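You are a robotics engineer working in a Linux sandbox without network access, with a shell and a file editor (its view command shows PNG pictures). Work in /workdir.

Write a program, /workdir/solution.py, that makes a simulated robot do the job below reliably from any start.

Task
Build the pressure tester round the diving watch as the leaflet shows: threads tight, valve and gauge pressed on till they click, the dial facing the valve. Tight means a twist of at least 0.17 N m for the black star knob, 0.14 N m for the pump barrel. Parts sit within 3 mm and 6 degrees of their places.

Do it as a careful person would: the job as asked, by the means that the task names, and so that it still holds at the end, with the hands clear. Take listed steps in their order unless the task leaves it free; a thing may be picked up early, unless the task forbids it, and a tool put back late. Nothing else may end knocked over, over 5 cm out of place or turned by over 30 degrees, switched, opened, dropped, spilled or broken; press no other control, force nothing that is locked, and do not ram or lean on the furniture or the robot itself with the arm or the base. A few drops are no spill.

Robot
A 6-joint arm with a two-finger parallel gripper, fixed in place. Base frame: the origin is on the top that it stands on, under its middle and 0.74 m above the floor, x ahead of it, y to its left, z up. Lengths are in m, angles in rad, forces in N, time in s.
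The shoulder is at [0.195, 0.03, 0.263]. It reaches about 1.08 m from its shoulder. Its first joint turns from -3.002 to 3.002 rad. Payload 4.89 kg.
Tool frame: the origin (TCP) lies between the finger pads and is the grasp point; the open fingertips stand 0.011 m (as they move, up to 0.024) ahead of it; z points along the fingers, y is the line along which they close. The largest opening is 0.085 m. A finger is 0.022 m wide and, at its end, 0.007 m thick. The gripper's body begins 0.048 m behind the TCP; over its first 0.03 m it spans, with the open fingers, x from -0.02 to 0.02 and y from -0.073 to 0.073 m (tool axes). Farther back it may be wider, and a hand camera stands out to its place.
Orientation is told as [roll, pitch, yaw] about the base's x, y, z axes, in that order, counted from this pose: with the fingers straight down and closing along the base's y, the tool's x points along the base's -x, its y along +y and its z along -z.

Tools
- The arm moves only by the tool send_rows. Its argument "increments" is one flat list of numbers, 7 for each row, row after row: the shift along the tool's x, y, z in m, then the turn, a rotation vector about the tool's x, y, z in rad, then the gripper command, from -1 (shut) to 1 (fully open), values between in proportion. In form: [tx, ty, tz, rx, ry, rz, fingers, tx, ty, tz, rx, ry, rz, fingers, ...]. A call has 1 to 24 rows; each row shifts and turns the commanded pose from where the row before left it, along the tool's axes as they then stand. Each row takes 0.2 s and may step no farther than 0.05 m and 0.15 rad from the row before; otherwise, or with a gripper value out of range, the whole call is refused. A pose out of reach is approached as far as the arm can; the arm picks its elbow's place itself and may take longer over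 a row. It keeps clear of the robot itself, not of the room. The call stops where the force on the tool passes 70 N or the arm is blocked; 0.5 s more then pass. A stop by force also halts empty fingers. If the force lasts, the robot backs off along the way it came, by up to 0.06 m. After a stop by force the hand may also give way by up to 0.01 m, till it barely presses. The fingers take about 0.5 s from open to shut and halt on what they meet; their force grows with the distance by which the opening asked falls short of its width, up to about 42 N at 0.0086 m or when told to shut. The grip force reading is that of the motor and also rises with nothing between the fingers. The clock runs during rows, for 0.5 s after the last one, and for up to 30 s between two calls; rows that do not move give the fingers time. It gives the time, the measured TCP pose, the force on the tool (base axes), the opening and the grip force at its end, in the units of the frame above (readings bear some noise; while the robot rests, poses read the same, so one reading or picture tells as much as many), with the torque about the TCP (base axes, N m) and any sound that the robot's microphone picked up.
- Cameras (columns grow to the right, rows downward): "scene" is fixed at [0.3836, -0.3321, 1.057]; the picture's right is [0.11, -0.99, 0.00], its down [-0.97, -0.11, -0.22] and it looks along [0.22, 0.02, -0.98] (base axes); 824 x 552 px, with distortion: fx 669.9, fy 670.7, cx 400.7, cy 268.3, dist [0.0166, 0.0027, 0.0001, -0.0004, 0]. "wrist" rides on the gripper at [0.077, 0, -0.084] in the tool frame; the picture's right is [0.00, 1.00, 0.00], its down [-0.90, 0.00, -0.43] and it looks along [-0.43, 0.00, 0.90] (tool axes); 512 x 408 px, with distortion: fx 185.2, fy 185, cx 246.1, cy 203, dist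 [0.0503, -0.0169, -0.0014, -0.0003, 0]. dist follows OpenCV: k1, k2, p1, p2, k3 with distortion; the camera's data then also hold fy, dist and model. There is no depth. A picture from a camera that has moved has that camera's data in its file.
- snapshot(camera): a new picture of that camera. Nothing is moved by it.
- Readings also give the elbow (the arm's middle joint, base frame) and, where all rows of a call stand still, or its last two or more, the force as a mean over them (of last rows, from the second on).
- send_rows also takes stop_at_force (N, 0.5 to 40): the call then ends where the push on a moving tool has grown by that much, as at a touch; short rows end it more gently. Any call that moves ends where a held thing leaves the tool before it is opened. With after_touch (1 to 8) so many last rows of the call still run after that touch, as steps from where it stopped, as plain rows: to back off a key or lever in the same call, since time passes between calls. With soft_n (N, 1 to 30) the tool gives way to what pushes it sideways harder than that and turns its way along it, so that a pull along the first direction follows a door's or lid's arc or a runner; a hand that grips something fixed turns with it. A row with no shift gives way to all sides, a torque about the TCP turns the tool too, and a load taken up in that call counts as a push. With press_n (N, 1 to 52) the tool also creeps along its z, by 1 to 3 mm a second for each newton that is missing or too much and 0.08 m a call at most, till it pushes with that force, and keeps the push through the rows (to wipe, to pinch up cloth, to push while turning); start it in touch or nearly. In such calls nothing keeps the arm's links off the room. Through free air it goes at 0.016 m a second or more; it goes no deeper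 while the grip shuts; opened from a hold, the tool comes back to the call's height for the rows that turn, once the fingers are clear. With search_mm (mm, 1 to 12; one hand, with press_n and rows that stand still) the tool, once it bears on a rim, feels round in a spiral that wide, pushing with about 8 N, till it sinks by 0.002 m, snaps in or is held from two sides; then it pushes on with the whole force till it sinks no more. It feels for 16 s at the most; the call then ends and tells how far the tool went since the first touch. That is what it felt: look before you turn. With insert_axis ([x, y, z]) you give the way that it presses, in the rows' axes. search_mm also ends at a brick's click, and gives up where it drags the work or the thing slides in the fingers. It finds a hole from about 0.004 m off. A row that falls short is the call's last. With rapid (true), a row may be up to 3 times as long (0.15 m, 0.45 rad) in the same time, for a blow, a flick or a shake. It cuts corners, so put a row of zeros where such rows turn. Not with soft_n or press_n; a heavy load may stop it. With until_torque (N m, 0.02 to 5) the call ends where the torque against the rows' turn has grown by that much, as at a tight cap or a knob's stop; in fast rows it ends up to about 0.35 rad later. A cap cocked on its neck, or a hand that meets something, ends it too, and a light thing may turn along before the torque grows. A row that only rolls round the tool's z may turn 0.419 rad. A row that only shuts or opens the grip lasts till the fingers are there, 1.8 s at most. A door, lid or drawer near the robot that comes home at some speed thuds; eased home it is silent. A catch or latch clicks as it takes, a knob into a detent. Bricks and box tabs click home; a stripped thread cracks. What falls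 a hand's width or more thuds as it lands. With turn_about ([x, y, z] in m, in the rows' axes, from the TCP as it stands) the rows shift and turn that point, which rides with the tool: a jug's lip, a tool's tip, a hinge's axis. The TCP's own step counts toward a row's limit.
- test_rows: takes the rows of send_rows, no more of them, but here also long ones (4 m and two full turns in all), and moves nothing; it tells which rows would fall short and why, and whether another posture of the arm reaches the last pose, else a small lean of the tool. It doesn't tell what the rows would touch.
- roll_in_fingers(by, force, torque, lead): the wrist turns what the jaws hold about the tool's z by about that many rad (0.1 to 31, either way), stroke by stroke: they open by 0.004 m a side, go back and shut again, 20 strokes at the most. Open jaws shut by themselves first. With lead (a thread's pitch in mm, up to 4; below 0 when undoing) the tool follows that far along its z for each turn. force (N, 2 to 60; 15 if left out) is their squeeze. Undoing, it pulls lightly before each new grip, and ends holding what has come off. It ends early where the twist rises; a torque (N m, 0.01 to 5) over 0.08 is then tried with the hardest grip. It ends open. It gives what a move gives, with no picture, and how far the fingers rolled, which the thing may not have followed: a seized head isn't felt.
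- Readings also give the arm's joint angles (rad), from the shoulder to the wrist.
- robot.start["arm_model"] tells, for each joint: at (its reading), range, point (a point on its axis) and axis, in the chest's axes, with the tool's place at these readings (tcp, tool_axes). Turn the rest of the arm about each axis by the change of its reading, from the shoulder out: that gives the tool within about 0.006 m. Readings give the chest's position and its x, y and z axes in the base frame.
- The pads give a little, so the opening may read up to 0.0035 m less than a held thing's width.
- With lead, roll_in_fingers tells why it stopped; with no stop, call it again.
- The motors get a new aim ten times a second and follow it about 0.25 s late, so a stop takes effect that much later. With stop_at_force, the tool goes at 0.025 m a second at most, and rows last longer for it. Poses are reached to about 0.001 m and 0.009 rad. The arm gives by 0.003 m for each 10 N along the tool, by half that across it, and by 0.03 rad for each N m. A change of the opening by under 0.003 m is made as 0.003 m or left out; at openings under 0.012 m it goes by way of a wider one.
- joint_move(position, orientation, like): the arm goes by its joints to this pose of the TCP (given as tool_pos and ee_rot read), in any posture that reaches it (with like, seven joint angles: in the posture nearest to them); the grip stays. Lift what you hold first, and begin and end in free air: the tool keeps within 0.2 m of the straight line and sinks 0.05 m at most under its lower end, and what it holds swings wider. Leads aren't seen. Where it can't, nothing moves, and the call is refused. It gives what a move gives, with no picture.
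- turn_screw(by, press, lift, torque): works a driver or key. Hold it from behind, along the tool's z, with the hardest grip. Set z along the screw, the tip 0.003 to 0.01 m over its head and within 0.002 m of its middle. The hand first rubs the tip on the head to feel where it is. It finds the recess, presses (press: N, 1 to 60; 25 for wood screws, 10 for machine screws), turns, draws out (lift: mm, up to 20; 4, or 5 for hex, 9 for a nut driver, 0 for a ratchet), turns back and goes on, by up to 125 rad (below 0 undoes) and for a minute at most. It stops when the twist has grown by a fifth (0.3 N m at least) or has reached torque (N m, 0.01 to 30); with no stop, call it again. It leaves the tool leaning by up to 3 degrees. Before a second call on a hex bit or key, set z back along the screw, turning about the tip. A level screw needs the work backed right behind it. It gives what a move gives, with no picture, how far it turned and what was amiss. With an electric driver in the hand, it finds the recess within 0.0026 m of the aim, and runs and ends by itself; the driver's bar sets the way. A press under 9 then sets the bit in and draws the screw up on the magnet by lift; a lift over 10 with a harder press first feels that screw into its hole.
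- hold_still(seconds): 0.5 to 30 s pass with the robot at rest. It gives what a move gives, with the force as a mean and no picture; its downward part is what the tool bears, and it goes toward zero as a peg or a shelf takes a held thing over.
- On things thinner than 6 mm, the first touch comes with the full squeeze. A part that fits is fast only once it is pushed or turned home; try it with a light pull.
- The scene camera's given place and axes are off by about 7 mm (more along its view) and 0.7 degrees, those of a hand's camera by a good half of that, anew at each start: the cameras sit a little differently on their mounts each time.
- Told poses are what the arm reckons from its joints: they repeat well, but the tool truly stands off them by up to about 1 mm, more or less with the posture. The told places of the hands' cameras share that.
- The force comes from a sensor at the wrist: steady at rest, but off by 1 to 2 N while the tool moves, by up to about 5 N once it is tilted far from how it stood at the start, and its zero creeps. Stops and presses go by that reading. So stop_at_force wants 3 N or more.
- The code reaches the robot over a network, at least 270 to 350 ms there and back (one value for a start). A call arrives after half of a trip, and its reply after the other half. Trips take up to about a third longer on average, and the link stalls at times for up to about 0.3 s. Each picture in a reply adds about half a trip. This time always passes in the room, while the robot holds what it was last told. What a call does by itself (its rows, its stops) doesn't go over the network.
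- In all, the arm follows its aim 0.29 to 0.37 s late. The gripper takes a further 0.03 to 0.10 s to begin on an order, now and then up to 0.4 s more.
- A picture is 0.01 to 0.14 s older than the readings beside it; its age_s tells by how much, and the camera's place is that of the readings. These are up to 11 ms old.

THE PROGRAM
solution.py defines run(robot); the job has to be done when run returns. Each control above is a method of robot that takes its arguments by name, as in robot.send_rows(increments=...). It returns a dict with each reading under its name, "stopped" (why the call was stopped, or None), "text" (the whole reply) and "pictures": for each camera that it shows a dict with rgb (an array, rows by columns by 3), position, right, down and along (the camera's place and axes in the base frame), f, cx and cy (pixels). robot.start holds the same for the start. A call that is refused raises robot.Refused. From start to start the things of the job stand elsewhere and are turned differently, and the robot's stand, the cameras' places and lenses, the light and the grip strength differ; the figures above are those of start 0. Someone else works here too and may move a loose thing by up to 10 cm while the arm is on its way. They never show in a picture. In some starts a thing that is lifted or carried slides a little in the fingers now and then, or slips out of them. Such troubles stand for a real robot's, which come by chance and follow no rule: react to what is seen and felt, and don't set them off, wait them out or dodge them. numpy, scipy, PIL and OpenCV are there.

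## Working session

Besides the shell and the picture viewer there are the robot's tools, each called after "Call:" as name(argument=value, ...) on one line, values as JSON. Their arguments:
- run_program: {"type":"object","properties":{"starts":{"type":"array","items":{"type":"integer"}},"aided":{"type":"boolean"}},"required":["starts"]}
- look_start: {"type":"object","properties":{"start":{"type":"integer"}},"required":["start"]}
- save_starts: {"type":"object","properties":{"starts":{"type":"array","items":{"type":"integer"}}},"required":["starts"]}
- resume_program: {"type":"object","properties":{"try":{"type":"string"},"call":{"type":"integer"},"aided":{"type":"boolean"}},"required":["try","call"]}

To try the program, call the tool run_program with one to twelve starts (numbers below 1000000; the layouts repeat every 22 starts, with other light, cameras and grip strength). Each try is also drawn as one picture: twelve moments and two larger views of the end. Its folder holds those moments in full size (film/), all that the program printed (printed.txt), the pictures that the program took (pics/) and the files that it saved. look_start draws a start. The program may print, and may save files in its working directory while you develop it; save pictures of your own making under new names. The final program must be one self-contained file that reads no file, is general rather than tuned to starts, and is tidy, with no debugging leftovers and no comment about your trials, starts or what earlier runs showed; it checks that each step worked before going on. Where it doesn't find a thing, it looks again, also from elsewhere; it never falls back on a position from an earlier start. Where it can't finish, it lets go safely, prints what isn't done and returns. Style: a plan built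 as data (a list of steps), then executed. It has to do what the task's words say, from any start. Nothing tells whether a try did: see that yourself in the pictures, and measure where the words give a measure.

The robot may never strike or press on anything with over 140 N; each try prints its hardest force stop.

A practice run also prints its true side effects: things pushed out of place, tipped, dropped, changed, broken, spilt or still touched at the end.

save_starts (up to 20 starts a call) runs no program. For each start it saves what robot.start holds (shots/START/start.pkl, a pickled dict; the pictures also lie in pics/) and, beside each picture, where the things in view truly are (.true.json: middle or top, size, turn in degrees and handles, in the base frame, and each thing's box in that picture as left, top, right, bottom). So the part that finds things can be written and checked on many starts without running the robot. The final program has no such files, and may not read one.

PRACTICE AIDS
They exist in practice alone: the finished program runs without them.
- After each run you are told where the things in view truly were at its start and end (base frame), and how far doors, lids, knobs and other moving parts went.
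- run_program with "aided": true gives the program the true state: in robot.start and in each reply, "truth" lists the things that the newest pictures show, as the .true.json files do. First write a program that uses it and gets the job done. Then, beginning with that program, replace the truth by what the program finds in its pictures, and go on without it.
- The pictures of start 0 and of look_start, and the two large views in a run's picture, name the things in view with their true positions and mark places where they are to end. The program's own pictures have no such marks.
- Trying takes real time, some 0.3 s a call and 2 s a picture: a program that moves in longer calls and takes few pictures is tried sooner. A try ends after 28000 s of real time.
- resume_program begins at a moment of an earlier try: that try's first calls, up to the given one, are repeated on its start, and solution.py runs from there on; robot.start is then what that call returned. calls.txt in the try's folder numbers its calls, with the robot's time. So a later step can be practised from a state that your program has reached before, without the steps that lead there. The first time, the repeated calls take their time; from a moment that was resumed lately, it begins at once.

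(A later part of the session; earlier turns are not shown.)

```bash
cd /workdir && cat src/55_bench.py
```

```text
# ---------------------------------------------------------------- the bench and what lies on it
# The bench's frame stands at the middle of the leaflet's foot; its y points to the wall.

TABLE = block(MAT, (-2000, 2000), (-2000, 2000), (-50, 0))
LEAFLET_AND_PROP = union([LEAFLET, block(WHITE, (-211, 211), (0, 303), (-60, 0)).at(turn(X, 60 * DEG)),
                          block(WHITE, (-211, 211), (90, 200), (0, 150))])
SURROUNDINGS = union([block(WHITE, (-2000, 2000), (205, 300), (0, 1500)),
                      block(WHITE, (470, 2000), (-10, 205), (0, 270)), block(WHITE, (-2000, -540), (-10, 205), (0, 270)),
                      block(WHITE, (600, 2000), (-570, 0), (0, 120))])
UNSEEN_ROOM = union([tube(WHITE, 3000, 0, 190, bore=200), tube(WHITE, 3000, 0, 265, bore=250)])
UNSEEN_PARTS = tube(WHITE, 3000, 0, ABOVE_ALL / MM)
WORK_AREA = (-0.5, -0.53, 0.002), (0.44, 0.13, 0.115)
BOARD_AREAS = {seal_board: (-0.224, -0.18), pump_board: (0.224, -0.18), knob_board: (0, -0.115), gear_board: (0.464, -0.18)}
PARTS = (ring, stand, watch, cylinder, lip_seal, lid, knob, knob, knob, valve, gauge, barrel, plunger)

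GOOD, SURE = 0.45, 0.55
ON_THE_TABLE = spread_of((5, 5, 0.3), (0.05, 0.05, 2))
AS_RECKONED = spread_of(1, 0.3)
AS_SHIFTED = spread_of((5, 5, 1), (0.3, 0.3, 3))
AS_SEATED = spread_of(0.2, 0.15)


@dataclass(eq=False)
class Thing:
    """A thing on the bench, its pose None while unknown. Once it is built in, seat is its pose on the tester's base."""
    kind: Kind
    pose: np.ndarray = None
    seat: np.ndarray = None
    last_seen: np.ndarray = None
    missed_at: list = field(default_factory=list)
    put_at: list = field(default_factory=list)
    failed_grips: list = field(default_factory=list)

    @property
    def solid(self):
        return self.kind.solid.at(self.pose)

    @property
    def centre(self):
        return centre(self.kind, self.pose)

    def lose(self):
        self.last_seen, self.pose, self.seat = self.centre, None, None


def best_of(results):
    return max(results, key=lambda result: result[0], default=(-1, None))


def solids_of(things):
    return union(thing.solid for thing in things if thing.pose is not None)


class Bench:
    """Where everything is, and the looking that finds it out."""

    def __init__(self, robot, arm):
        self.robot, self.arm = robot, arm
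        self.camera = Camera()
        self.base, self.gears = Thing(base), Solid()
        self.boards = [Thing(kind) for kind in BOARD_AREAS]
        self.parts = [Thing(kind) for kind in PARTS]
        self.frame, self.room = None, Solid()
        self.held = None
        self.surveys = 0

    def solids(self, *without):
        return solids_of(thing for thing in [self.base] + self.boards + self.parts if thing not in without)

    def world(self, *without):
        return TABLE + self.room + self.gears + self.solids(*without)

    def built(self):
        return [thing for thing in self.parts if thing.seat is not None]

    def has_built(self, kind):
        return any(thing.kind is kind for thing in self.built())

    def loose(self):
        return [thing for thing in self.parts if thing.seat is None and thing is not self.held]

    def tester(self):
        return union([BASE] + [thing.kind.solid.at(thing.seat) for thing in self.built()])

    def deck(self):
        """The middle of the chamber's top, as far as that is built."""
        tester = self.tester()
        wide = ~tester.boxes & (tester.sizes[:, 0] > 0.016) & (tester.poses[:, 2, 2] > 0.9)
        return spot(self.base.pose, Z * tester[wide].bounds()[1][:, 2].max())

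    def place_base(self, pose):
        self.base.pose = shift(pose[:3, 3] * (1, 1, 0)) @ turn(Z, heading(pose))
        for thing in self.built():
            thing.pose = self.base.pose @ thing.seat

    def build_in(self, thing, pose):
        thing.pose, thing.seat = pose, inverse(self.base.pose) @ pose

    def is_in_chamber(self, point):
        return norm(point[..., :2] - self.base.pose[:2, 3]) < 0.06

    def looks(self, kind, pose):
        """The sort of thing that a part looks like in a pose."""
        return LOOKS_IN_PLACE.get(kind, kind) if norm((centre(kind, pose) - self.base.pose[:3, 3])[:2]) < 0.015 else kind

    def free_spots(self, thing, near):
        """Poses on bare mat or wood within easy reach, well away from each other, from all things and from the bench's edge."""
        grid = np.stack(np.meshgrid(np.arange(-0.4, 0.4, 0.01), np.arange(-0.45, -0.08, 0.01), [0]), -1).reshape(-1, 3)
        points, world = apply(self.frame, grid), ROBOT_PLATE + self.room + self.gears + self.solids(thing)
        is_slab = world.boxes & (world.bounds()[1][:, 2] < 0.011)
        off_wood = Solid(world.poses, world.sizes + Z, world.boxes, world.colours)[is_slab].distance(points, 0.12)
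        points[:, 2] = 0.008 * (off_wood < 0)
        room = np.minimum(world[~is_slab].distance(points + Z * 0.004, 0.12), 1.5 * np.abs(off_wood))
        costs = (0.1 / np.maximum(room, 1e-3) + 20 * (norm(points - SHOULDER * X) - 0.55) ** 2 + norm(points - near)
                 + 8 * np.maximum(0, -0.3 - grid[:, 1]) + sum(0.5 * (norm(points - used) < 0.05) for used in thing.put_at))
        spots = []
        for _ in range(4):
            spots.append(shift(points[np.argmin(costs)]))
            costs[norm(points - spots[-1][:3, 3]) < 0.08] = np.inf
        return spots

    def set_down(self, thing, pose):
        """A part's pose, with its lowest point drawn toward the ground if it is next to that."""
        points, world = apply(pose, thing.kind.solid.skin(3 * MM)), self.world(thing)
        gap = world[world.boxes].cast(points[points[:, 2].argmin()] + Z * 0.004, -Z[None])[0][0] - 0.004
        return shift(-Z * 0.75 * gap) @ pose if abs(gap) < 0.0035 and thing.kind is not ring else pose

    # ------------------------------------------------------------ taking pictures

    def snapshot(self):
        picture = self.robot.snapshot(camera="wrist")["pictures"]["wrist"]
        view = View(picture, self.camera, opening=self.arm.opening, held=self.arm.held)
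        view.tool = view.told @ inverse(CAMERA_MOUNT)
        self.arm.agree_with(view.tool)
        return view

    def views_of(self, point, radius, subject=None, unseen=Solid()):
        """Yields close views of the space round a point, from ever new sides."""
        arm, world, others = self.arm, self.world() + unseen, self.solids(subject)
        arm.open_wide(world)
        options = itertools.product(round_about(12), np.array([0, 20, -20, 40]) * DEG, (0.05, 0.08, 0.12, 0.17, 0.23))
        yaw, lean, away = np.array(list(options)).T
        poses = shift(point) @ turn(Z, yaw) @ turn(Y, lean) @ DOWN @ shift(np.outer(away + radius, (0.2, 0, -1)) - 0.025 * X)
        joints = joints_for(poses)
        usable = arm_room(joints, world) > 0.012
        usable[usable] = room_for(arm.points(), poses[usable], world, 0.03) > 0.018
        poses, joints, eyes = poses[usable], joints[usable], (poses[usable] @ CAMERA_MOUNT)[:, :3, 3]
        probes = point + 0.7 * radius * np.vstack([Z, X, -X, Y, -Y])
        depth = others[others.colours != GLASS].cast(eyes[:, None], probes - eyes[:, None])[0]
        costs = 8 * away[usable] + 0.5 * np.abs(lean[usable]) + 2 * np.mean(depth < 1 - radius / norm(eyes - point)[:, None], 1)
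        for _ in range(min(len(costs), 12)):
            best = np.argmin(costs + 0.15 * norm((joints - arm.joints) * (3, 3, 3, 1, 1, 0.7)))
            costs[best] = np.inf
            try:
                travel(arm, poses[best], world)
            except NoWay:
                continue
            yield self.snapshot()
            costs += 3 * np.maximum(0, 1 - angle_between(eyes - point, eyes[best] - point) / (50 * DEG))

    def look_at(self, point, count, radius, subject=None, unseen=Solid()):
        return list(itertools.islice(self.views_of(point, radius, subject, unseen), count))

    # ------------------------------------------------------------ the tester, the leaflet and the boards

    def spot_base(self):
        """The base's rough pose, from the fixed camera. If the arm hides it, the arm swings aside."""
        for swing_by in (0, 0.5, -1):
            if swing_by:
                raised = self.arm.pose @ shift(-Z * max(0, 0.36 - self.arm.pose[2, 3]))
                travel(self.arm, turn(Z, swing_by) @ raised, TABLE + UNSEEN_PARTS)
            view = View(self.robot.snapshot(camera="scene")["pictures"]["scene"], Camera())
            hidden = arm_shape(self.arm.joints)
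            volume = Volume([view], np.eye(4), (-0.3, -1.2, 0.002), (1.3, 1, 0.04), base.grain, hidden)
            quality, pose = best_of(refine([view], base, pose, hidden) for pose in guesses(volume, base, 4))
            if quality > GOOD:
                return pose
        raise Trouble("the tester's base was not found")

    def find_base(self, reach):
        """Finds the base within reach of its supposed place, and corrects the hand camera's mount on it."""
        point, height = self.base.centre, self.tester().bounds()[1][:, 2].max() / MM
        unseen = UNSEEN_PARTS + tube(WHITE, reach / MM + 100, 0, height).at(shift(point * (1, 1, 0)))
        views = self.look_at(spot(self.base.pose, Z * 0.06), 5, 0.05, self.base, unseen)
        volume = Volume(views, shift(point * (1, 1, 0)), (-0.3, -0.3, 0.002), (0.3, 0.3, 0.04), base.grain)
        poses = guesses(volume, base, 4) + [self.base.pose]
        quality, pose = best_of(refine(views, base, pose, reaches=(10, 8, 6, 4, 3)) for pose in poses)
        self.calibrate(views, pose)
        if score(views, self.tester(), self.base.pose) < GOOD:
            raise Trouble("the tester's base was not found")
        return views

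    def calibrate(self, views, pose):
        for reaches in ((8, 6, 4, 3), (3, 2, 2)):
            pose = fit(views, self.tester(), pose, reaches, ON_THE_TABLE, camera=self.camera)
        self.place_base(pose)

    def find_leaflet(self, views):
        """Says whether the leaflet is found. It stands behind the base, on the side of the wooden boards, and faces it."""
        middle = self.base.pose[:3, 3]
        volume = Volume(views, shift(middle), (-0.7, -0.7, 0.006), (0.7, 0.7, 0.1), leaflet.grain)
        wood = volume.places(WOOD) - middle
        behind = unit(wood[norm(wood) < 0.3].sum(0))

        def faces_base(poses, _):
            x, y, _ = spot(inverse(poses), middle).T
            return (np.abs(x) < 0.15) & (np.abs(y + 0.26) < 0.13) & (poses[:, :3, 1] @ behind > 0.1)

        poses = [pose @ shift(X * x) for pose in guesses(volume, leaflet, 2, faces_base) for x in (-0.05, 0, 0.05)]
        quality, pose = best_of(refine(views, leaflet, pose, reaches=(12, 8, 5, 3, 2)) for pose in poses)
        self.leaflet_quality = quality
        if quality > 0.4:
            self.frame, self.room = pose, (LEAFLET_AND_PROP + SURROUNDINGS).at(pose)
        return quality > 0.4

    def find_boards(self, views):
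        volume = Volume(views, self.frame, (-0.58, -0.55, 0.008), (0.68, 0.09, 0.008), 0.008)
        for board in self.boards:
            def in_its_area(poses, _):
                local = inverse(self.frame) @ poses
                return (norm(local[:, :2, 3] - BOARD_AREAS[board.kind]) < 0.14) & (local[:, 0, 0] > 0.6)

            poses = guesses(volume, board.kind, 4, in_its_area)
            quality, pose = best_of(refine(views, board.kind, pose, reaches=(8, 5, 3, 2)) for pose in poses)
            board.pose, board.quality = pose, quality
            if board.kind is gear_board:
                self.gears = GEARS.at(self.frame @ shift(BOARD_AREAS[gear_board] + (0,)) if pose is None else pose)

    def get_bearings(self):
        """Finds the base, the leaflet and with it the bench's frame, and then all the rest."""
        self.place_base(self.spot_base())
        self.room = UNSEEN_ROOM.at(self.base.pose)
        views = self.find_base(0.04)
        for _ in range(3):
            if self.find_leaflet(views):
                return self.survey(views)
            views += self.look_at(spot(self.base.pose, Z * 0.1), 4, 0.15)
        raise Trouble("the leaflet was not found")

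    def sight(self, host, view):
        """Renews the tester's place from a picture, and returns the pose in which that shows one of its parts."""
        tester, around = self.tester(), self.solids(self.base, *self.built())
        poses = [fit([view], tester, self.base.pose, reaches, known, around)
                 for reaches, known in (((4, 3, 2, 2), AS_RECKONED), ((10, 7, 5, 3, 2, 2), AS_SHIFTED))]
        quality, pose = best_of((edge_score([view], tester, pose, around) + bonus, pose) for pose, bonus in zip(poses, (0, -0.05)))
        self.sight_quality = quality
        if quality < 0.25:
            raise Moved("the tester is not where it was")
        self.place_base(pose)
        if host is self.base:
            return pose
        others = self.solids(host).at(pose @ inverse(self.base.pose))
        return fit([view], host.kind.solid, pose @ host.seat, (2, 2), AS_SEATED, others)

    # ------------------------------------------------------------ the loose parts

    def survey(self, views=()):
        """Looks over the whole bench, from other places each time, and finds the boards and the loose parts."""
        views, offset = list(views), 0.04 * np.sin(2 * self.surveys)
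        self.surveys += 1
        columns = [[(x + offset, y + offset / 2, 0) for y in (-0.39, -0.22, -0.06)[::(-1) ** number]]
                   for number, x in enumerate(np.linspace(-0.35, 0.33, 5))]
        for point in apply(self.frame, np.concatenate(columns)):
            views += self.look_at(point, 1, 0.09, unseen=UNSEEN_PARTS)
        self.calibrate(views, self.base.pose)
        self.find_leaflet(views)
        self.find_boards(views)
        for thing in self.loose():
            thing.pose = None
        doubts = self.find_parts(views)
        for thing in self.loose():
            for point in doubts.get(thing.kind, [])[:3]:
                if thing.pose is None:
                    closer = self.look_at(point, 2, 0.09, unseen=UNSEEN_PARTS)
                    quality, pose = self.search(closer + best_views(views, point, 2), thing, point, 0.025)
                    thing.pose = pose if quality > GOOD else None
        return views

    def is_vacant(self, kind, pose):
        taken = solids_of([self.base] + self.parts)
        return np.mean(taken.distance(apply(pose, kind.solid.skin(8 * MM)), 0.005) < 0.001) < 0.3

    def candidates(self, volume, kind, count, taken, wanted, decks=()):
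        """Rough poses for a part whose centre lies where it is wanted: the likeliest of all, and of the upright ones."""
        def is_possible(poses, floor):
            centres = centre(kind, poses)
            on_plate = BASE[:1].at(self.base.pose).distance(centres * (1, 1, 0) + Z * 0.01, 0.01) < 0
            on_floor = self.is_in_chamber(centres) if floor in decks else on_plate == (floor == PLATE_TOP)
            return wanted(centres) & on_floor & (taken.distance(centres, 0.01) > 0.001)

        totals, poses = matches(volume, kind, is_possible, decks)
        is_upright = poses[:, 2, 2] > 0.9
        return likeliest(kind, totals, poses, count) + likeliest(kind, totals[is_upright], poses[is_upright], 2)

    def find_parts(self, views):
        """Finds loose parts, the plainest first. Returns the likeliest places of those that stay in doubt."""
        tried, doubts = {kind: [] for kind in PARTS}, {}
        for least, plate in ((0.65, 1), (SURE, 1), (SURE, 1), (0.5, 0)):
            masked = LEAFLET.at(self.frame) + self.gears + solids_of(self.parts) + self.base.solid[1 - plate:]
            volume, others, results = Volume(views, self.frame, *WORK_AREA, 4 * MM, masked), self.solids(), []
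            for kind in dict.fromkeys(thing.kind for thing in self.loose() if thing.pose is None):
                barred = np.array([point for quality, point in tried[kind] if quality < 0.4]).reshape(-1, 3)
                missed = [point for thing in self.parts if thing.kind is kind for point in thing.missed_at]

                def is_new(centres):
                    return np.all(norm((centres[:, None] - barred)[..., :2]) > 0.006, 1)

                sort = kind if plate else kind.tumbled
                for pose in self.candidates(volume, sort, 4 * PARTS.count(kind), masked + self.base.solid, is_new):
                    quality, exact = refine(best_views(views, centre(kind, pose), 4), kind, pose, others)
                    quality -= 0.1 * sum(norm(point - centre(kind, exact)) < 0.02 for point in missed)
                    tried[kind].append((quality, centre(kind, pose)))
                    results.append((quality, kind, exact))
            for quality, kind, pose in sorted(results, key=lambda result: -result[0]):
                thing = next((thing for thing in self.loose() if thing.kind is kind and thing.pose is None), None)
                if thing and quality > least and self.is_vacant(kind, pose):
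                    thing.pose, thing.quality = pose, quality
        for kind, places in tried.items():
            for _, point in sorted(places, key=lambda place: -place[0]):
                known = doubts.setdefault(kind, []) + [thing.centre for thing in self.parts if thing.pose is not None]
                if all(norm((point - other)[:2]) > 0.02 for other in known):
                    doubts[kind].append(point)
        return doubts

    def search(self, views, thing, point, reach, is_tumbled=False):
        """The best score and pose for a part within reach of a point. It may lie on the chamber, or lean on that."""
        kind, others, deck = thing.kind, self.solids(thing), self.deck()
        levels = deck[2] / MM + np.arange(24, -41, -8)
        decks = tuple(levels[levels > PLATE_TOP + 4]) * bool(norm((point - deck)[:2]) < reach + 0.06)
        half, top = reach + kind.solid.centred.extent + 0.015, 2 * kind.solid.centred.extent + max(decks + (25,)) * MM
        volume = Volume(views, shift(point * (1, 1, 0)), (-half, -half, 0.001), (half, half, top), 0.75 * kind.grain)
        poses = self.candidates(volume, kind.tumbled if is_tumbled else kind, 12 if is_tumbled else 6, others,
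                                lambda centres: norm((centres - point)[:, :2]) < reach, decks)
        poses += [thing.pose] * (thing.pose is not None) + [self.base.pose @ shift(Z * 0.03)] * (kind is cylinder and bool(decks))
        return best_of(refine(best_views(views, centre(kind, pose), 4), self.looks(kind, pose), pose, others) for pose in poses)

    def look_round(self, thing):
        """Looks for a part that has fallen or been moved, round the place where it was last seen."""
        point, thing.last_seen = thing.last_seen * (1, 1, 0), None
        views = self.look_at(point + Z * 0.02, 4, 0.1, thing, UNSEEN_PARTS)
        if norm((point - self.deck())[:2]) < 0.12:
            views += self.look_at(self.deck(), 2, 0.06, thing, UNSEEN_PARTS)
            self.calibrate(views, self.base.pose)
        quality, pose = self.search(views, thing, point, 0.13, True)
        thing.quality = quality
        if quality > 0.5 and self.is_vacant(thing.kind, pose):
            thing.pose = pose

    def locate(self, thing):
        """Takes a close look at a loose part, and returns the views. If it is gone, it is looked for near and far."""
        for attempt in range(4):
            if attempt == 2:
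                thing.last_seen = self.deck()
            if thing.pose is None and thing.last_seen is not None:
                self.look_round(thing)
            if thing.pose is None:
                self.survey()
            if thing.pose is not None:
                point, views = thing.centre, []
                for view in self.views_of(point, thing.kind.solid.centred.extent / 2, thing):
                    views.append(view)
                    if len(views) == 3 or len(views) == 1 and self.search(views, thing, point, 0.03)[0] < 0.3:
                        break
                quality, pose = self.search(views, thing, point, 0.03)
                if len(views) == 3 and (quality < SURE or norm(centre(thing.kind, pose) - point) > 0.015):
                    reach = 0.02 + thing.kind.solid.centred.extent
                    quality, pose = best_of([(quality, pose), self.search(views, thing, point, reach, True)])
                thing.quality = quality
                if quality > GOOD:
                    thing.pose = self.set_down(thing, pose)
                    return views
                thing.missed_at.append(point)
                thing.pose, thing.last_seen = None, None if attempt else point
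        raise Trouble(f"the {thing.kind.name} was not found")
```

```bash
cd /workdir && cat src/60_handling.py src/50_grips.py
```

```text
# ---------------------------------------------------------------- taking, carrying and putting down

AS_GRIPPED = spread_of(0.1, 0.15)
TOUCH = 5
HELD_SQUARE = (knob, valve, barrel)


def sliding(way, sight):
    """What is known of a part's place between the pads, if it may have slid along a way that the camera can tell."""
    slide = np.append(5 * MM * (1 - (unit(way) @ unit(sight)) ** 2) * unit(way), np.zeros(3))
    return np.linalg.inv(np.linalg.inv(spread_of(0.35, (2, 6, 2))) + np.outer(slide, slide))


class Hand:
    """Handles the parts, and knows how the held one sits in the fingers."""

    def __init__(self, arm, bench):
        self.arm, self.bench = arm, bench
        self.move = self.gripped = self.in_hand = None

    def tool_for(self, pose):
        return pose @ inverse(self.in_hand)

    def fetch(self, thing, views, goals):
        """Takes a part so that it can go to one of the goals. If need be, it is first put down another way up."""
        bench, kind = self.bench, thing.kind
        grips = [grip for grip in grips_of(kind) if grip.hold is HOLDS[kind][0] and (grip.is_square or kind not in HELD_SQUARE)]

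        def finish(part):
            return plan_move(part, bench.base.pose @ goals, world, grips)

        for _ in range(5):
            world = bench.world(thing)
            move = finish(thing)
            if move:
                return self.take(thing, move, views)
            self.move_aside(thing, views, finish)
            views = bench.locate(thing)
        raise Trouble(f"the {kind.name} does not come to lie as it should")

    def move_aside(self, thing, views, finish=None):
        """Takes a part to a free spot. If it offers no grip where it lies, it is dragged out and looked for anew."""
        move = plan_detour(thing, self.bench.free_spots(thing, thing.centre), self.bench.world(thing), finish)
        if not move:
            thing.missed_at.append(thing.centre)
            try:
                self.drag_out(thing)
            finally:
                thing.lose()
            raise Trouble(f"no grip on the {thing.kind.name} was found")
        self.take(thing, move, views)
        thing.put_at.append(centre(thing.kind, move.goal) * (1, 1, 0))
        self.put_down(move.goal)

    def drag_out(self, thing):
        """Rests the shut fingertips on a part and draws it toward open ground."""
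        arm, world = self.arm, self.bench.world(thing)
        skin = apply(thing.pose, thing.kind.solid.skin(3 * MM))
        walls = world[world.bounds()[1][:, 2] > skin[:, 2].min() + 0.003]
        ways = SPINS[:, None, :3, 0] * np.arange(0, 0.1, 0.01)[:, None]
        room = room_for(skin, shift(ways), walls, ROOMY).reshape(ways.shape[:2])
        is_open = np.logical_and.accumulate(room > np.minimum(room[:, :1], 0) - MM, 1)
        way = ways.reshape(-1, 3)[np.argmax(np.where(is_open & (norm(ways) > 0.015), room - 0.05 * norm(ways), -1))]
        top = skin[skin[:, 2] > skin[:, 2].max() - 1.5 * MM]
        top = top[np.argmin(norm(top - top.mean(0)))]
        poses = np.concatenate([shift(top) @ SPINS @ turn(Y, lean) @ DOWN @ shift(-Z * fingertip(0)) for lean in (0, 0.25, -0.25)])
        gaps = [room_for(hand_points(0, True), shift(share * way) @ poses, world, 0.003) for share in np.linspace(0, 1, 6)]
        pose = self.poise(poses[np.min(gaps, 0) > MM], 0, thing)
        if arm.line(shift(-Z * 0.004) @ pose, MM, stop_at_force=3):
            arm.push(4)
            arm.line(shift(way) @ arm.aim, 0.003, stop_at_force=10)
        self.back_off()

    def take(self, thing, move, views):
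        """Grips a part and lifts it. Till it is up, the grip counts as one that has failed."""
        arm, bench, kind = self.arm, self.bench, thing.kind
        thing.failed_grips.append(thing.pose @ move.on_part)
        arm.grip(move.opening)
        travel(arm, thing.pose @ move.on_part @ shift(-Z * APPROACH), bench.world())
        view, others, looks = bench.snapshot(), bench.solids(thing), bench.looks(kind, thing.pose)
        self.last_look = score([view], looks.solid, thing.pose, others) + looks.faintness
        if self.last_look < 0.6 * GOOD:
            raise Trouble(f"the {kind.name} has been moved")
        pose = bench.set_down(thing, refine(views + [view], looks, thing.pose, others, (2, 2))[1])
        thing.pose = pose if kind.folds == 1 else shift(centre(kind, pose) - thing.centre) @ thing.pose
        self.reach_for(thing.pose @ move.on_part, move, bench.world(thing))
        arm.grip(move.grip.width - move.grip.hold.squeeze * MM)
        if not -0.006 < arm.opening - move.grip.width < 0.003 or arm.grip_force < 3:
            arm.grip(move.opening)
            self.back_off(-arm.pose[:3, 2])
            raise Trouble(f"the fingers did not shut on the {kind.name} as they should")
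        short = (inverse(arm.pose) @ thing.pose @ move.on_part)[2, 3]
        self.move, self.gripped = move, shift(Z * max(0, short - 1.5 * MM)) @ inverse(move.on_part)
        self.in_hand, start = self.gripped, arm.pose
        bench.held, thing.pose = thing, None
        arm.carry(kind.solid, self.gripped)
        if arm.line(shift(Z * 0.012) @ start, 0.004, stop_at_force=8):
            arm.line(start)
            self.let_go()
            raise Trouble(f"the {kind.name} is stuck")
        arm.line(shift(Z * 0.05) @ start, 0.01)
        thing.failed_grips.pop()
        arm.tare()
        self.look(np.cross(arm.pose[:3, 1], Z))

    def reach_for(self, grasp, move, world):
        """Brings the open fingers round a part. Where they end next to the ground, they feel for it."""
        arm = self.arm
        arm.line(grasp @ shift(-Z * 0.02))
        arm.settle(grasp @ shift(-Z * 0.02))
        if arm.line(grasp @ shift(-Z * 0.003), stop_at_force=TOUCH):
            arm.line(grasp @ shift(-Z * APPROACH))
            raise Trouble("the fingers met something on their way to a part")
        advance = fingertip(move.grip.width) - fingertip(move.opening)
        is_low = room_for(hand_points(move.grip.width, True), shift(-Z * 0.0015) @ grasp, world, 0.003)[0] < 0
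        if arm.line(grasp @ shift(Z * is_low * (advance + 0.003)), MM, stop_at_force=3):
            arm.line(arm.pose @ shift(-Z * (advance + 0.0005)))
        elif is_low:
            arm.line(grasp)

    def look(self, way=Z):
        """A picture, from which the held part's place in the fingers is renewed. If it slides, that is along the way."""
        solid, hold = self.bench.held.kind.solid, self.move.grip.hold
        self.arm.carry()
        view = self.bench.snapshot()
        pinch = shift(spot(inverse(self.move.grip.pose), np.add(hold.start, hold.end) * MM / 2))
        held, start = solid.at(inverse(pinch) @ self.gripped), view.tool @ pinch
        slid = sliding(way @ start[:3, :3] * (1, 0, 1), spot(inverse(start), view.eye))
        poses = [fit([view], held, start, (2, 2), AS_GRIPPED), fit([view], held, start, (6, 4, 3, 2, 2), slid)]
        self.quality = scores = [score([view], held, pose) for pose in poses]
        has_slid = scores[1] > max(scores[0] + 0.05, 0.3)
        self.in_hand = inverse(view.tool) @ poses[int(has_slid)] @ inverse(pinch) @ self.gripped
        if has_slid:
            self.gripped = self.in_hand
        self.arm.carry(solid, self.in_hand)
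        view.held = self.arm.held
        return view

    def put_down(self, goal):
        arm = self.arm
        travel(arm, shift(Z * 0.03) @ self.tool_for(goal), self.bench.world())
        self.look()
        tool = within_reach(self.tool_for(goal), self.bench.world())
        arm.line(shift(Z * 0.004) @ tool)
        arm.settle(shift(Z * 0.004) @ tool)
        arm.tare()
        arm.line(shift(-Z * 0.005) @ tool, MM, stop_at_force=3)
        self.let_go(-arm.pose[:3, 2])

    def put_aside(self):
        """Puts the held part down on the mat, the way up that it is held."""
        bench, arm, thing = self.bench, self.arm, self.bench.held
        self.back_off()
        rest = resting(thing.kind, (arm.pose @ self.in_hand)[2, :3])
        goals = np.concatenate([spot @ turn(Z, round_about(24)) @ rest for spot in bench.free_spots(thing, arm.pose[:3, 3])])
        self.put_down(goals[np.argmin(stance_cost(self.tool_for(goals), bench.world()))])

    def bring(self, host, seat, entry):
        """Carries the part to just above where it meets a host, and returns the tool's pose for its seat there."""
        arm, bench = self.arm, self.bench
        heights = np.arange(entry + 0.01, 0.25, 0.01)
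        above = shift(np.outer(heights, Z)) @ self.tool_for(host.pose @ seat)
        tight = room_for(arm.points(), above, bench.world(), ROOMY) < ROOMY
        if norm((arm.pose - above[0])[:2, 3]) > 0.005 or norm(to_step(inverse(arm.pose) @ above[0])[3:]) > 5 * DEG:
            travel(arm, above[np.flatnonzero(tight).max(initial=-1) + 1], bench.world())
        for height in (entry + 0.004, entry + 0.002):
            pose = bench.sight(host, self.look()) @ seat
            tool = within_reach(self.tool_for(pose), bench.world())
            arm.line(shift(Z * (arm.pose[2, 3] - tool[2, 3])) @ tool)
            if arm.line(shift(Z * height) @ tool, stop_at_force=2 * TOUCH):
                raise Trouble(f"the {bench.held.kind.name} met something on its way down")
        arm.settle(shift(Z * height) @ tool)
        arm.tare()
        return tool

    def forget(self):
        """Counts the held part as let go where it is now, and returns it."""
        thing, self.bench.held = self.bench.held, None
        thing.pose = self.arm.pose @ self.in_hand
        self.arm.carry()
        return thing

    def let_go(self, way_out=Z):
        arm = self.arm
        if norm(arm.load) > 3:
            arm.line(arm.pose)
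        self.forget()
        arm.grip(self.move.release, arm.steps_to(shift(way_out * 0.008) @ arm.pose, 0.004))
        self.back_off(way_out)

    def back_off(self, way_out=Z):
        """Draws the hand out into free air. Fingers that pinch something which they are not to carry open first."""
        arm = self.arm
        if not self.bench.held and arm.opening > arm.asked + 0.002:
            arm.grip(arm.opening + 0.007)
        arm.withdraw(way_out, arm.points(), self.bench.world(), ROOMY)

    def poise(self, poses, opening, *without):
        """Brings the empty hand straight down to just above the roomiest of some poses, and returns that one."""
        arm, world = self.arm, self.bench.world()
        gaps = room_for(hand_points(opening, True), shift(Z * 0.004) @ poses, self.bench.world(*without), 0.006)
        costs = stance_cost(poses, world) + 2 * MM / np.maximum(gaps, 1e-5)
        if costs.min(initial=np.inf) > 20:
            raise NoWay("no room for the hand")
        pose = poses[np.argmin(costs)]
        arm.grip(opening)
        ways = shift(np.outer(np.arange(0.02, 0.16, 0.01), Z)) @ pose
        travel(arm, ways[np.argmax(room_for(hand_points(opening), ways, world, ROOMY))], world)
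        arm.line(shift(Z * 0.02) @ pose)
        arm.settle(shift(Z * 0.02) @ pose)
        arm.tare()
        return pose
# ---------------------------------------------------------------- grips

APPROACH = 0.05
LEANS = np.arange(-172.5, 181, 7.5) * DEG
LEAST_GAP = 0.7 * MM


@dataclass(eq=False)
class Hold:
    """A place where the pads may pinch a part: the ends of the line between them and the width there, in mm.

    The fingers shut across the part's axis, at one of the azimuths, unless that is skewed about the part's y.
    """
    start: tuple
    end: tuple
    width: float
    azimuths: tuple = tuple(range(0, 360, 15))
    most_slant: float = 90
    squeeze: float = 9
    cost: float = 0
    skew: float = 0


@dataclass(eq=False)
class Grip:
    """The tool's pose in a part's frame, and the turns about the part's axis that give the same grip."""
    hold: Hold
    pose: np.ndarray
    turns: np.ndarray
    lean: float
    cost: float

    @property
    def width(self):
        return self.hold.width * MM

    @property
    def is_square(self):
        """Whether the tool's axis is that of the part, so that a roll of the wrist screws it."""
        return abs(self.lean) < DEG and norm(self.pose[:2, 3]) < MM


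def end_to_end(length):
    return Hold((0, -2, length / 2), (0, 2, length / 2), length, tuple(range(90, 450, 15)), most_slant=1, cost=1.5, skew=90)


def corner_to_corner(length, width):
    azimuths = tuple(np.arctan2(length, width) / DEG + np.arange(0, 360, 15))
    return replace(end_to_end(length), width=np.hypot(length, width), azimuths=azimuths, most_slant=31, cost=2.5)


def by_a_lug(angle):
    start, end = ((radius * np.cos(angle), radius * np.sin(angle), 4.5) for radius in (36, ROD_CIRCLE))
    return Hold(start, end, 20.2, (angle / DEG, angle / DEG + 180), cost=1)


# A part is built in by its first hold; the others serve to turn it over or to bring it out into the open.
HOLDS = {
    ring: [Hold((0, 26.3, 1.6), (0, 26.3, 3.4), 7.4, most_slant=46)],
    stand: [Hold((0, 0, 33), (0, 0, 38.3), 36.2), Hold((0, 0, 9), (0, 0, 12), 17.2, cost=0.5), end_to_end(38.3)],
    watch: [Hold((0, 0, 3.5), (0, 0, 8), 40, (90, 270)), Hold((0, -1.6, 4), (0, -1.6, 9), 36.8, (0, 180), cost=1)],
    cylinder: [Hold((0, 0, 62), (0, 0, 80), 59.2, squeeze=5), Hold((0, 0, 25), (0, 0, 55), 59.2, squeeze=5, cost=0.5)],
    lip_seal: [Hold((0, 23.2, 6.5), (0, 23.2, 12), 13.3, most_slant=46), Hold((0, 23.2, 5.8), (0, 23.2, 10), 13.3, most_slant=53, cost=1),
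               Hold((0, 0, 5.8), (0, 0, 11), 59.8, squeeze=10, cost=1.5)],
    lid: [Hold((0, 0, 9), (0, 0, 25), 24)] + [by_a_lug(angle) for angle in ROD_ANGLES],
    knob: [Hold((0, 0, 6), (0, 0, 16.2), 24.5, tuple(range(0, 360, 30))), end_to_end(16.2)],
    valve: [Hold((0, 0, 14), (0, 0, 24.5), 13.6), Hold((0, 0, 2), (0, 0, 12), 11.6, cost=1), end_to_end(24.5),
            corner_to_corner(24.5, 12.3)],
    gauge: [Hold((0, -9, 43.9), (0, 9, 43.9), 49.8, (90, 270), cost=abs(skew) / 100, skew=skew) for skew in (0, 25, -25, 45, -45)]
    + [Hold((0, 0, 2), (0, 0, 16), 15.6, (90, 270), cost=1), Hold((0, 0, 38), (0, 0, 52), 18.5, (0, 180), cost=1)],
    barrel: [Hold((0, 0, 77.7), (0, 0, 92), 25.4), Hold((0, 0, 30), (0, 0, 62), 21.8, cost=0.1), Hold((0, 0, 1), (0, 0, 13), 23.4, cost=1)],
    plunger: [Hold((0, 0, 75.8), (0, 0, 87), 27.8), Hold((0, 0, 35), (0, 0, 58), 5.8, cost=1), Hold((0, 0, 1), (0, 0, 12), 15, cost=1.5)],
}


@lru_cache(None)
def grips_of(kind):
    """All grips in which the pads cover enough of a hold."""
    found = []
    for hold in HOLDS[kind]:
        ends, tip = np.array([hold.start, hold.end]) * MM, fingertip(hold.width * MM)
        turns, length = turn(Z, np.array(hold.azimuths) * DEG), norm(ends[1] - ends[0])
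        sides = shift(ends.mean(0)) @ turn(Y, hold.skew * DEG) @ turns
        line, wanted = apply(inverse(sides[0]), np.linspace(*ends, 12)), min(length, 0.014)
        leans = LEANS[np.abs(np.sin(LEANS)) <= np.sin(hold.most_slant * DEG) + 1e-6]
        for lean, side, depth in itertools.product(leans, (0, -3, 3, -6, 6, -8.5, 8.5), (-2, 0, 1.4, 2.5, 4.5, 7, 10, 14)):
            pose = turn(Y, lean) @ DOWN @ shift((side * MM, 0, depth * MM - tip))
            x, _, z = apply(inverse(pose), line).T
            inset = np.minimum(11 * MM - np.abs(x), tip - z)
            covered = np.mean(inset > 0) * length
            if covered > 0.6 * wanted and inset.max() > 2 * MM:
                cost = hold.cost + max(0, 1 - covered / wanted) + 0.03 * abs(side) + 0.6 * max(0, 1 - inset.max() / 0.008)
                if kind.folds == 1:
                    found += [Grip(hold, turned @ pose, np.eye(4)[None], lean, cost) for turned in sides]
                else:
                    found.append(Grip(hold, sides[0] @ pose, turns, lean, cost))
    return found


def openings(grip):
    """Openings with which the fingers may come and go, the roomiest first."""
    return [min(grip.width + gap, WIDEST) for gap in (0.016, 0.007)]


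def tilt_cost(poses):
    tilt = angle_between(poses[..., :3, 2], -Z)
    return np.where(tilt < 64 * DEG, 0.5 * tilt ** 2, np.inf)


def stance_cost(poses, world):
    """How awkward tool poses are for the arm, together with the ways to them; infinite where it cannot take them."""
    cost = tilt_cost(poses)
    for way in (poses, shift(Z * 0.08) @ poses, poses @ shift(-Z * APPROACH)):
        joints = joints_for(way)
        room = arm_room(joints, world)
        cramped = np.maximum(0, 0.45 - np.minimum(joints - JOINT_LOW, JOINT_HIGH - joints)).sum(1)
        cost = np.where(room > 0.008, cost + 10 * (0.03 - room) + cramped, np.inf)
    return cost + 2 * (arm_room(joints_for(shift(Z * 0.09) @ way), world) < 0.008)


def gap_cost(grip, pose, way_in, world):
    """How tight it is for the hand to come to a pose along a direction and shut, and the best opening for that."""
    lowest = apply(pose, hand_points(grip.width, True))[:, 2].min()
    is_floor = (world.bounds()[1][:, 2] < lowest + 0.001) & world.boxes
    under = room_for(hand_points(grip.width, True), pose, world[is_floor], 0.003)[0]
    beside = room_for(hand_points(grip.width, True), pose, world[~is_floor], 0.006)[0]
    if min(under, beside) < LEAST_GAP:
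        return np.inf, None
    way = shift(-np.outer((0, 0.005, 0.012, 0.025, 0.04, 0.06), way_in)) @ pose
    gaps = [min(room_for(hand_points(opening, True), way, world[~is_floor], beside).min(), (opening - grip.width) / 1.5)
            for opening in openings(grip)]
    if max(gaps) < LEAST_GAP:
        return np.inf, None
    return 2 * MM / max(gaps) - 1 / 3 + 0.5 * MM / under - 1 / 6, openings(grip)[int(np.argmax(gaps))]


@dataclass
class Move:
    """How to take a part and where to put it down: the tool's pose on the part, and the openings at both ends."""
    grip: Grip
    on_part: np.ndarray
    opening: float
    goal: np.ndarray
    release: float
    cost: float


def plan_move(thing, goals, world, grips, goal_costs=0):
    """The best way to take a part to one of the goals, or None. Grips like those that have failed on it come last."""
    options = [(grip, turned @ grip.pose) for grip in grips for turned in grip.turns]
    at_end = {grip: (tilt_cost(goals @ grip.pose) + goal_costs).min() for grip in grips}
    poses = thing.pose @ np.array([on_part for _, on_part in options])
    bounds = np.array([grip.cost + at_end[grip] for grip, _ in options])
    for failed in thing.failed_grips:
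        bounds += 3 * ((norm((poses - failed)[:, :3, 3]) < 0.02) & (norm(to_step(inverse(failed) @ poses)[:, 3:]) < 25 * DEG))
    usable = np.flatnonzero(np.isfinite(bounds + tilt_cost(poses)))
    tips = np.array([(0.011, options[i][0].width / 2 + 0.004, fingertip(options[i][0].width)) for i in usable]).reshape(-1, 1, 3)
    corners = apply(poses[usable], tips * [(1, 1, 1), (1, -1, 1), (-1, 1, 1), (-1, -1, 1)])
    usable = usable[world.distance(corners, 0.003).min(1) > LEAST_GAP]
    bounds[usable] += stance_cost(poses[usable], world)

    @lru_cache(None)
    def best_end(grip):
        best, tools = (np.inf, None, None), goals @ grip.pose
        if room_for(hand_points(grip.width + 0.006, True), grip.pose, thing.kind.solid, 0.01)[0] > 0.3 * MM:
            costs = stance_cost(tools, world) + goal_costs
            for i in np.argsort(costs)[:30]:
                if costs[i] + 0.03 < best[0]:
                    tight, opening = gap_cost(grip, tools[i], -Z, world)
                    best = min(best, (costs[i] + tight, tools[i], opening), key=lambda end: end[0])
        return best

    best, move, hopeless = np.inf, None, set()
    for tried, i in enumerate(usable[np.argsort(bounds[usable])]):
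        grip, on_part = options[i]
        if bounds[i] + 0.002 * tried * (move is not None) >= best or tried > 3000:
            break
        if grip in hopeless:
            continue
        cost, opening = gap_cost(grip, poses[i], poses[i, :3, 2], world)
        cost += bounds[i] - at_end[grip]
        if cost + at_end[grip] < best:
            end_cost, tool, release = best_end(grip)
            if cost + end_cost < best:
                best = cost + end_cost
                move = Move(grip, on_part, opening, tool @ inverse(on_part), release, best)
            elif tool is None:
                hopeless.add(grip)
    return move


def resting(kind, up):
    """The pose in which a part rests on the origin with a direction up. The ring may be let go a little higher."""
    pose = swing(np.array(up), Z) @ shift(-kind.solid.middle)
    return shift(Z * ((kind is ring) * 0.003 - kind.solid.at(pose).bounds()[0][:, 2].min())) @ pose


def tilted(kind, degrees):
    """The poses in which a part rests on the origin with its axis tilted by an angle, each turned all round."""
    sides = {gauge: (90, 270), watch: (0, 90, 180, 270), lid: (30, 90, 150, 210, 270, 330)}.get(kind, (0, 180))
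    ups = (turn(Z, np.array(sides[:len(sides) if degrees % 180 else 1]) * DEG) @ turn(Y, degrees * DEG))[:, :3, 2]
    return np.concatenate([turn(Z, round_about(12)) @ resting(kind, up) for up in ups])


def plan_detour(thing, spots, world, finish=None):
    """A move to a free spot, after which the part is nearer to its goal than now. finish plans the last move."""
    kind = thing.kind

    def to_spot(tilts_there, onward=None):
        for degrees, place in itertools.product(tilts_there, spots):
            goals = place @ tilted(kind, degrees)
            move = plan_move(thing, goals, world, grips_of(kind))
            if move and onward:
                moves = [onward(Thing(kind, goal)) for goal in (goals if degrees or kind.folds == 1 else goals[:1])]
                move = plan_move(thing, goals, world, grips_of(kind), [later.cost if later else np.inf for later in moves])
            if move:
                return move
        return None

    def stand_up(lying):
        return plan_move(lying, spots[0] @ tilted(kind, 0), world, grips_of(kind))

    if kind in (ring, watch, lip_seal, lid):
        return to_spot([0], finish) or to_spot([30, 45, 60, 68, 75, 180])
    return (to_spot([90, 0] if kind is gauge else [0, 90], finish) or to_spot([90, 70, 110], stand_up)
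            or to_spot([90, 70, 110, 180]))
```

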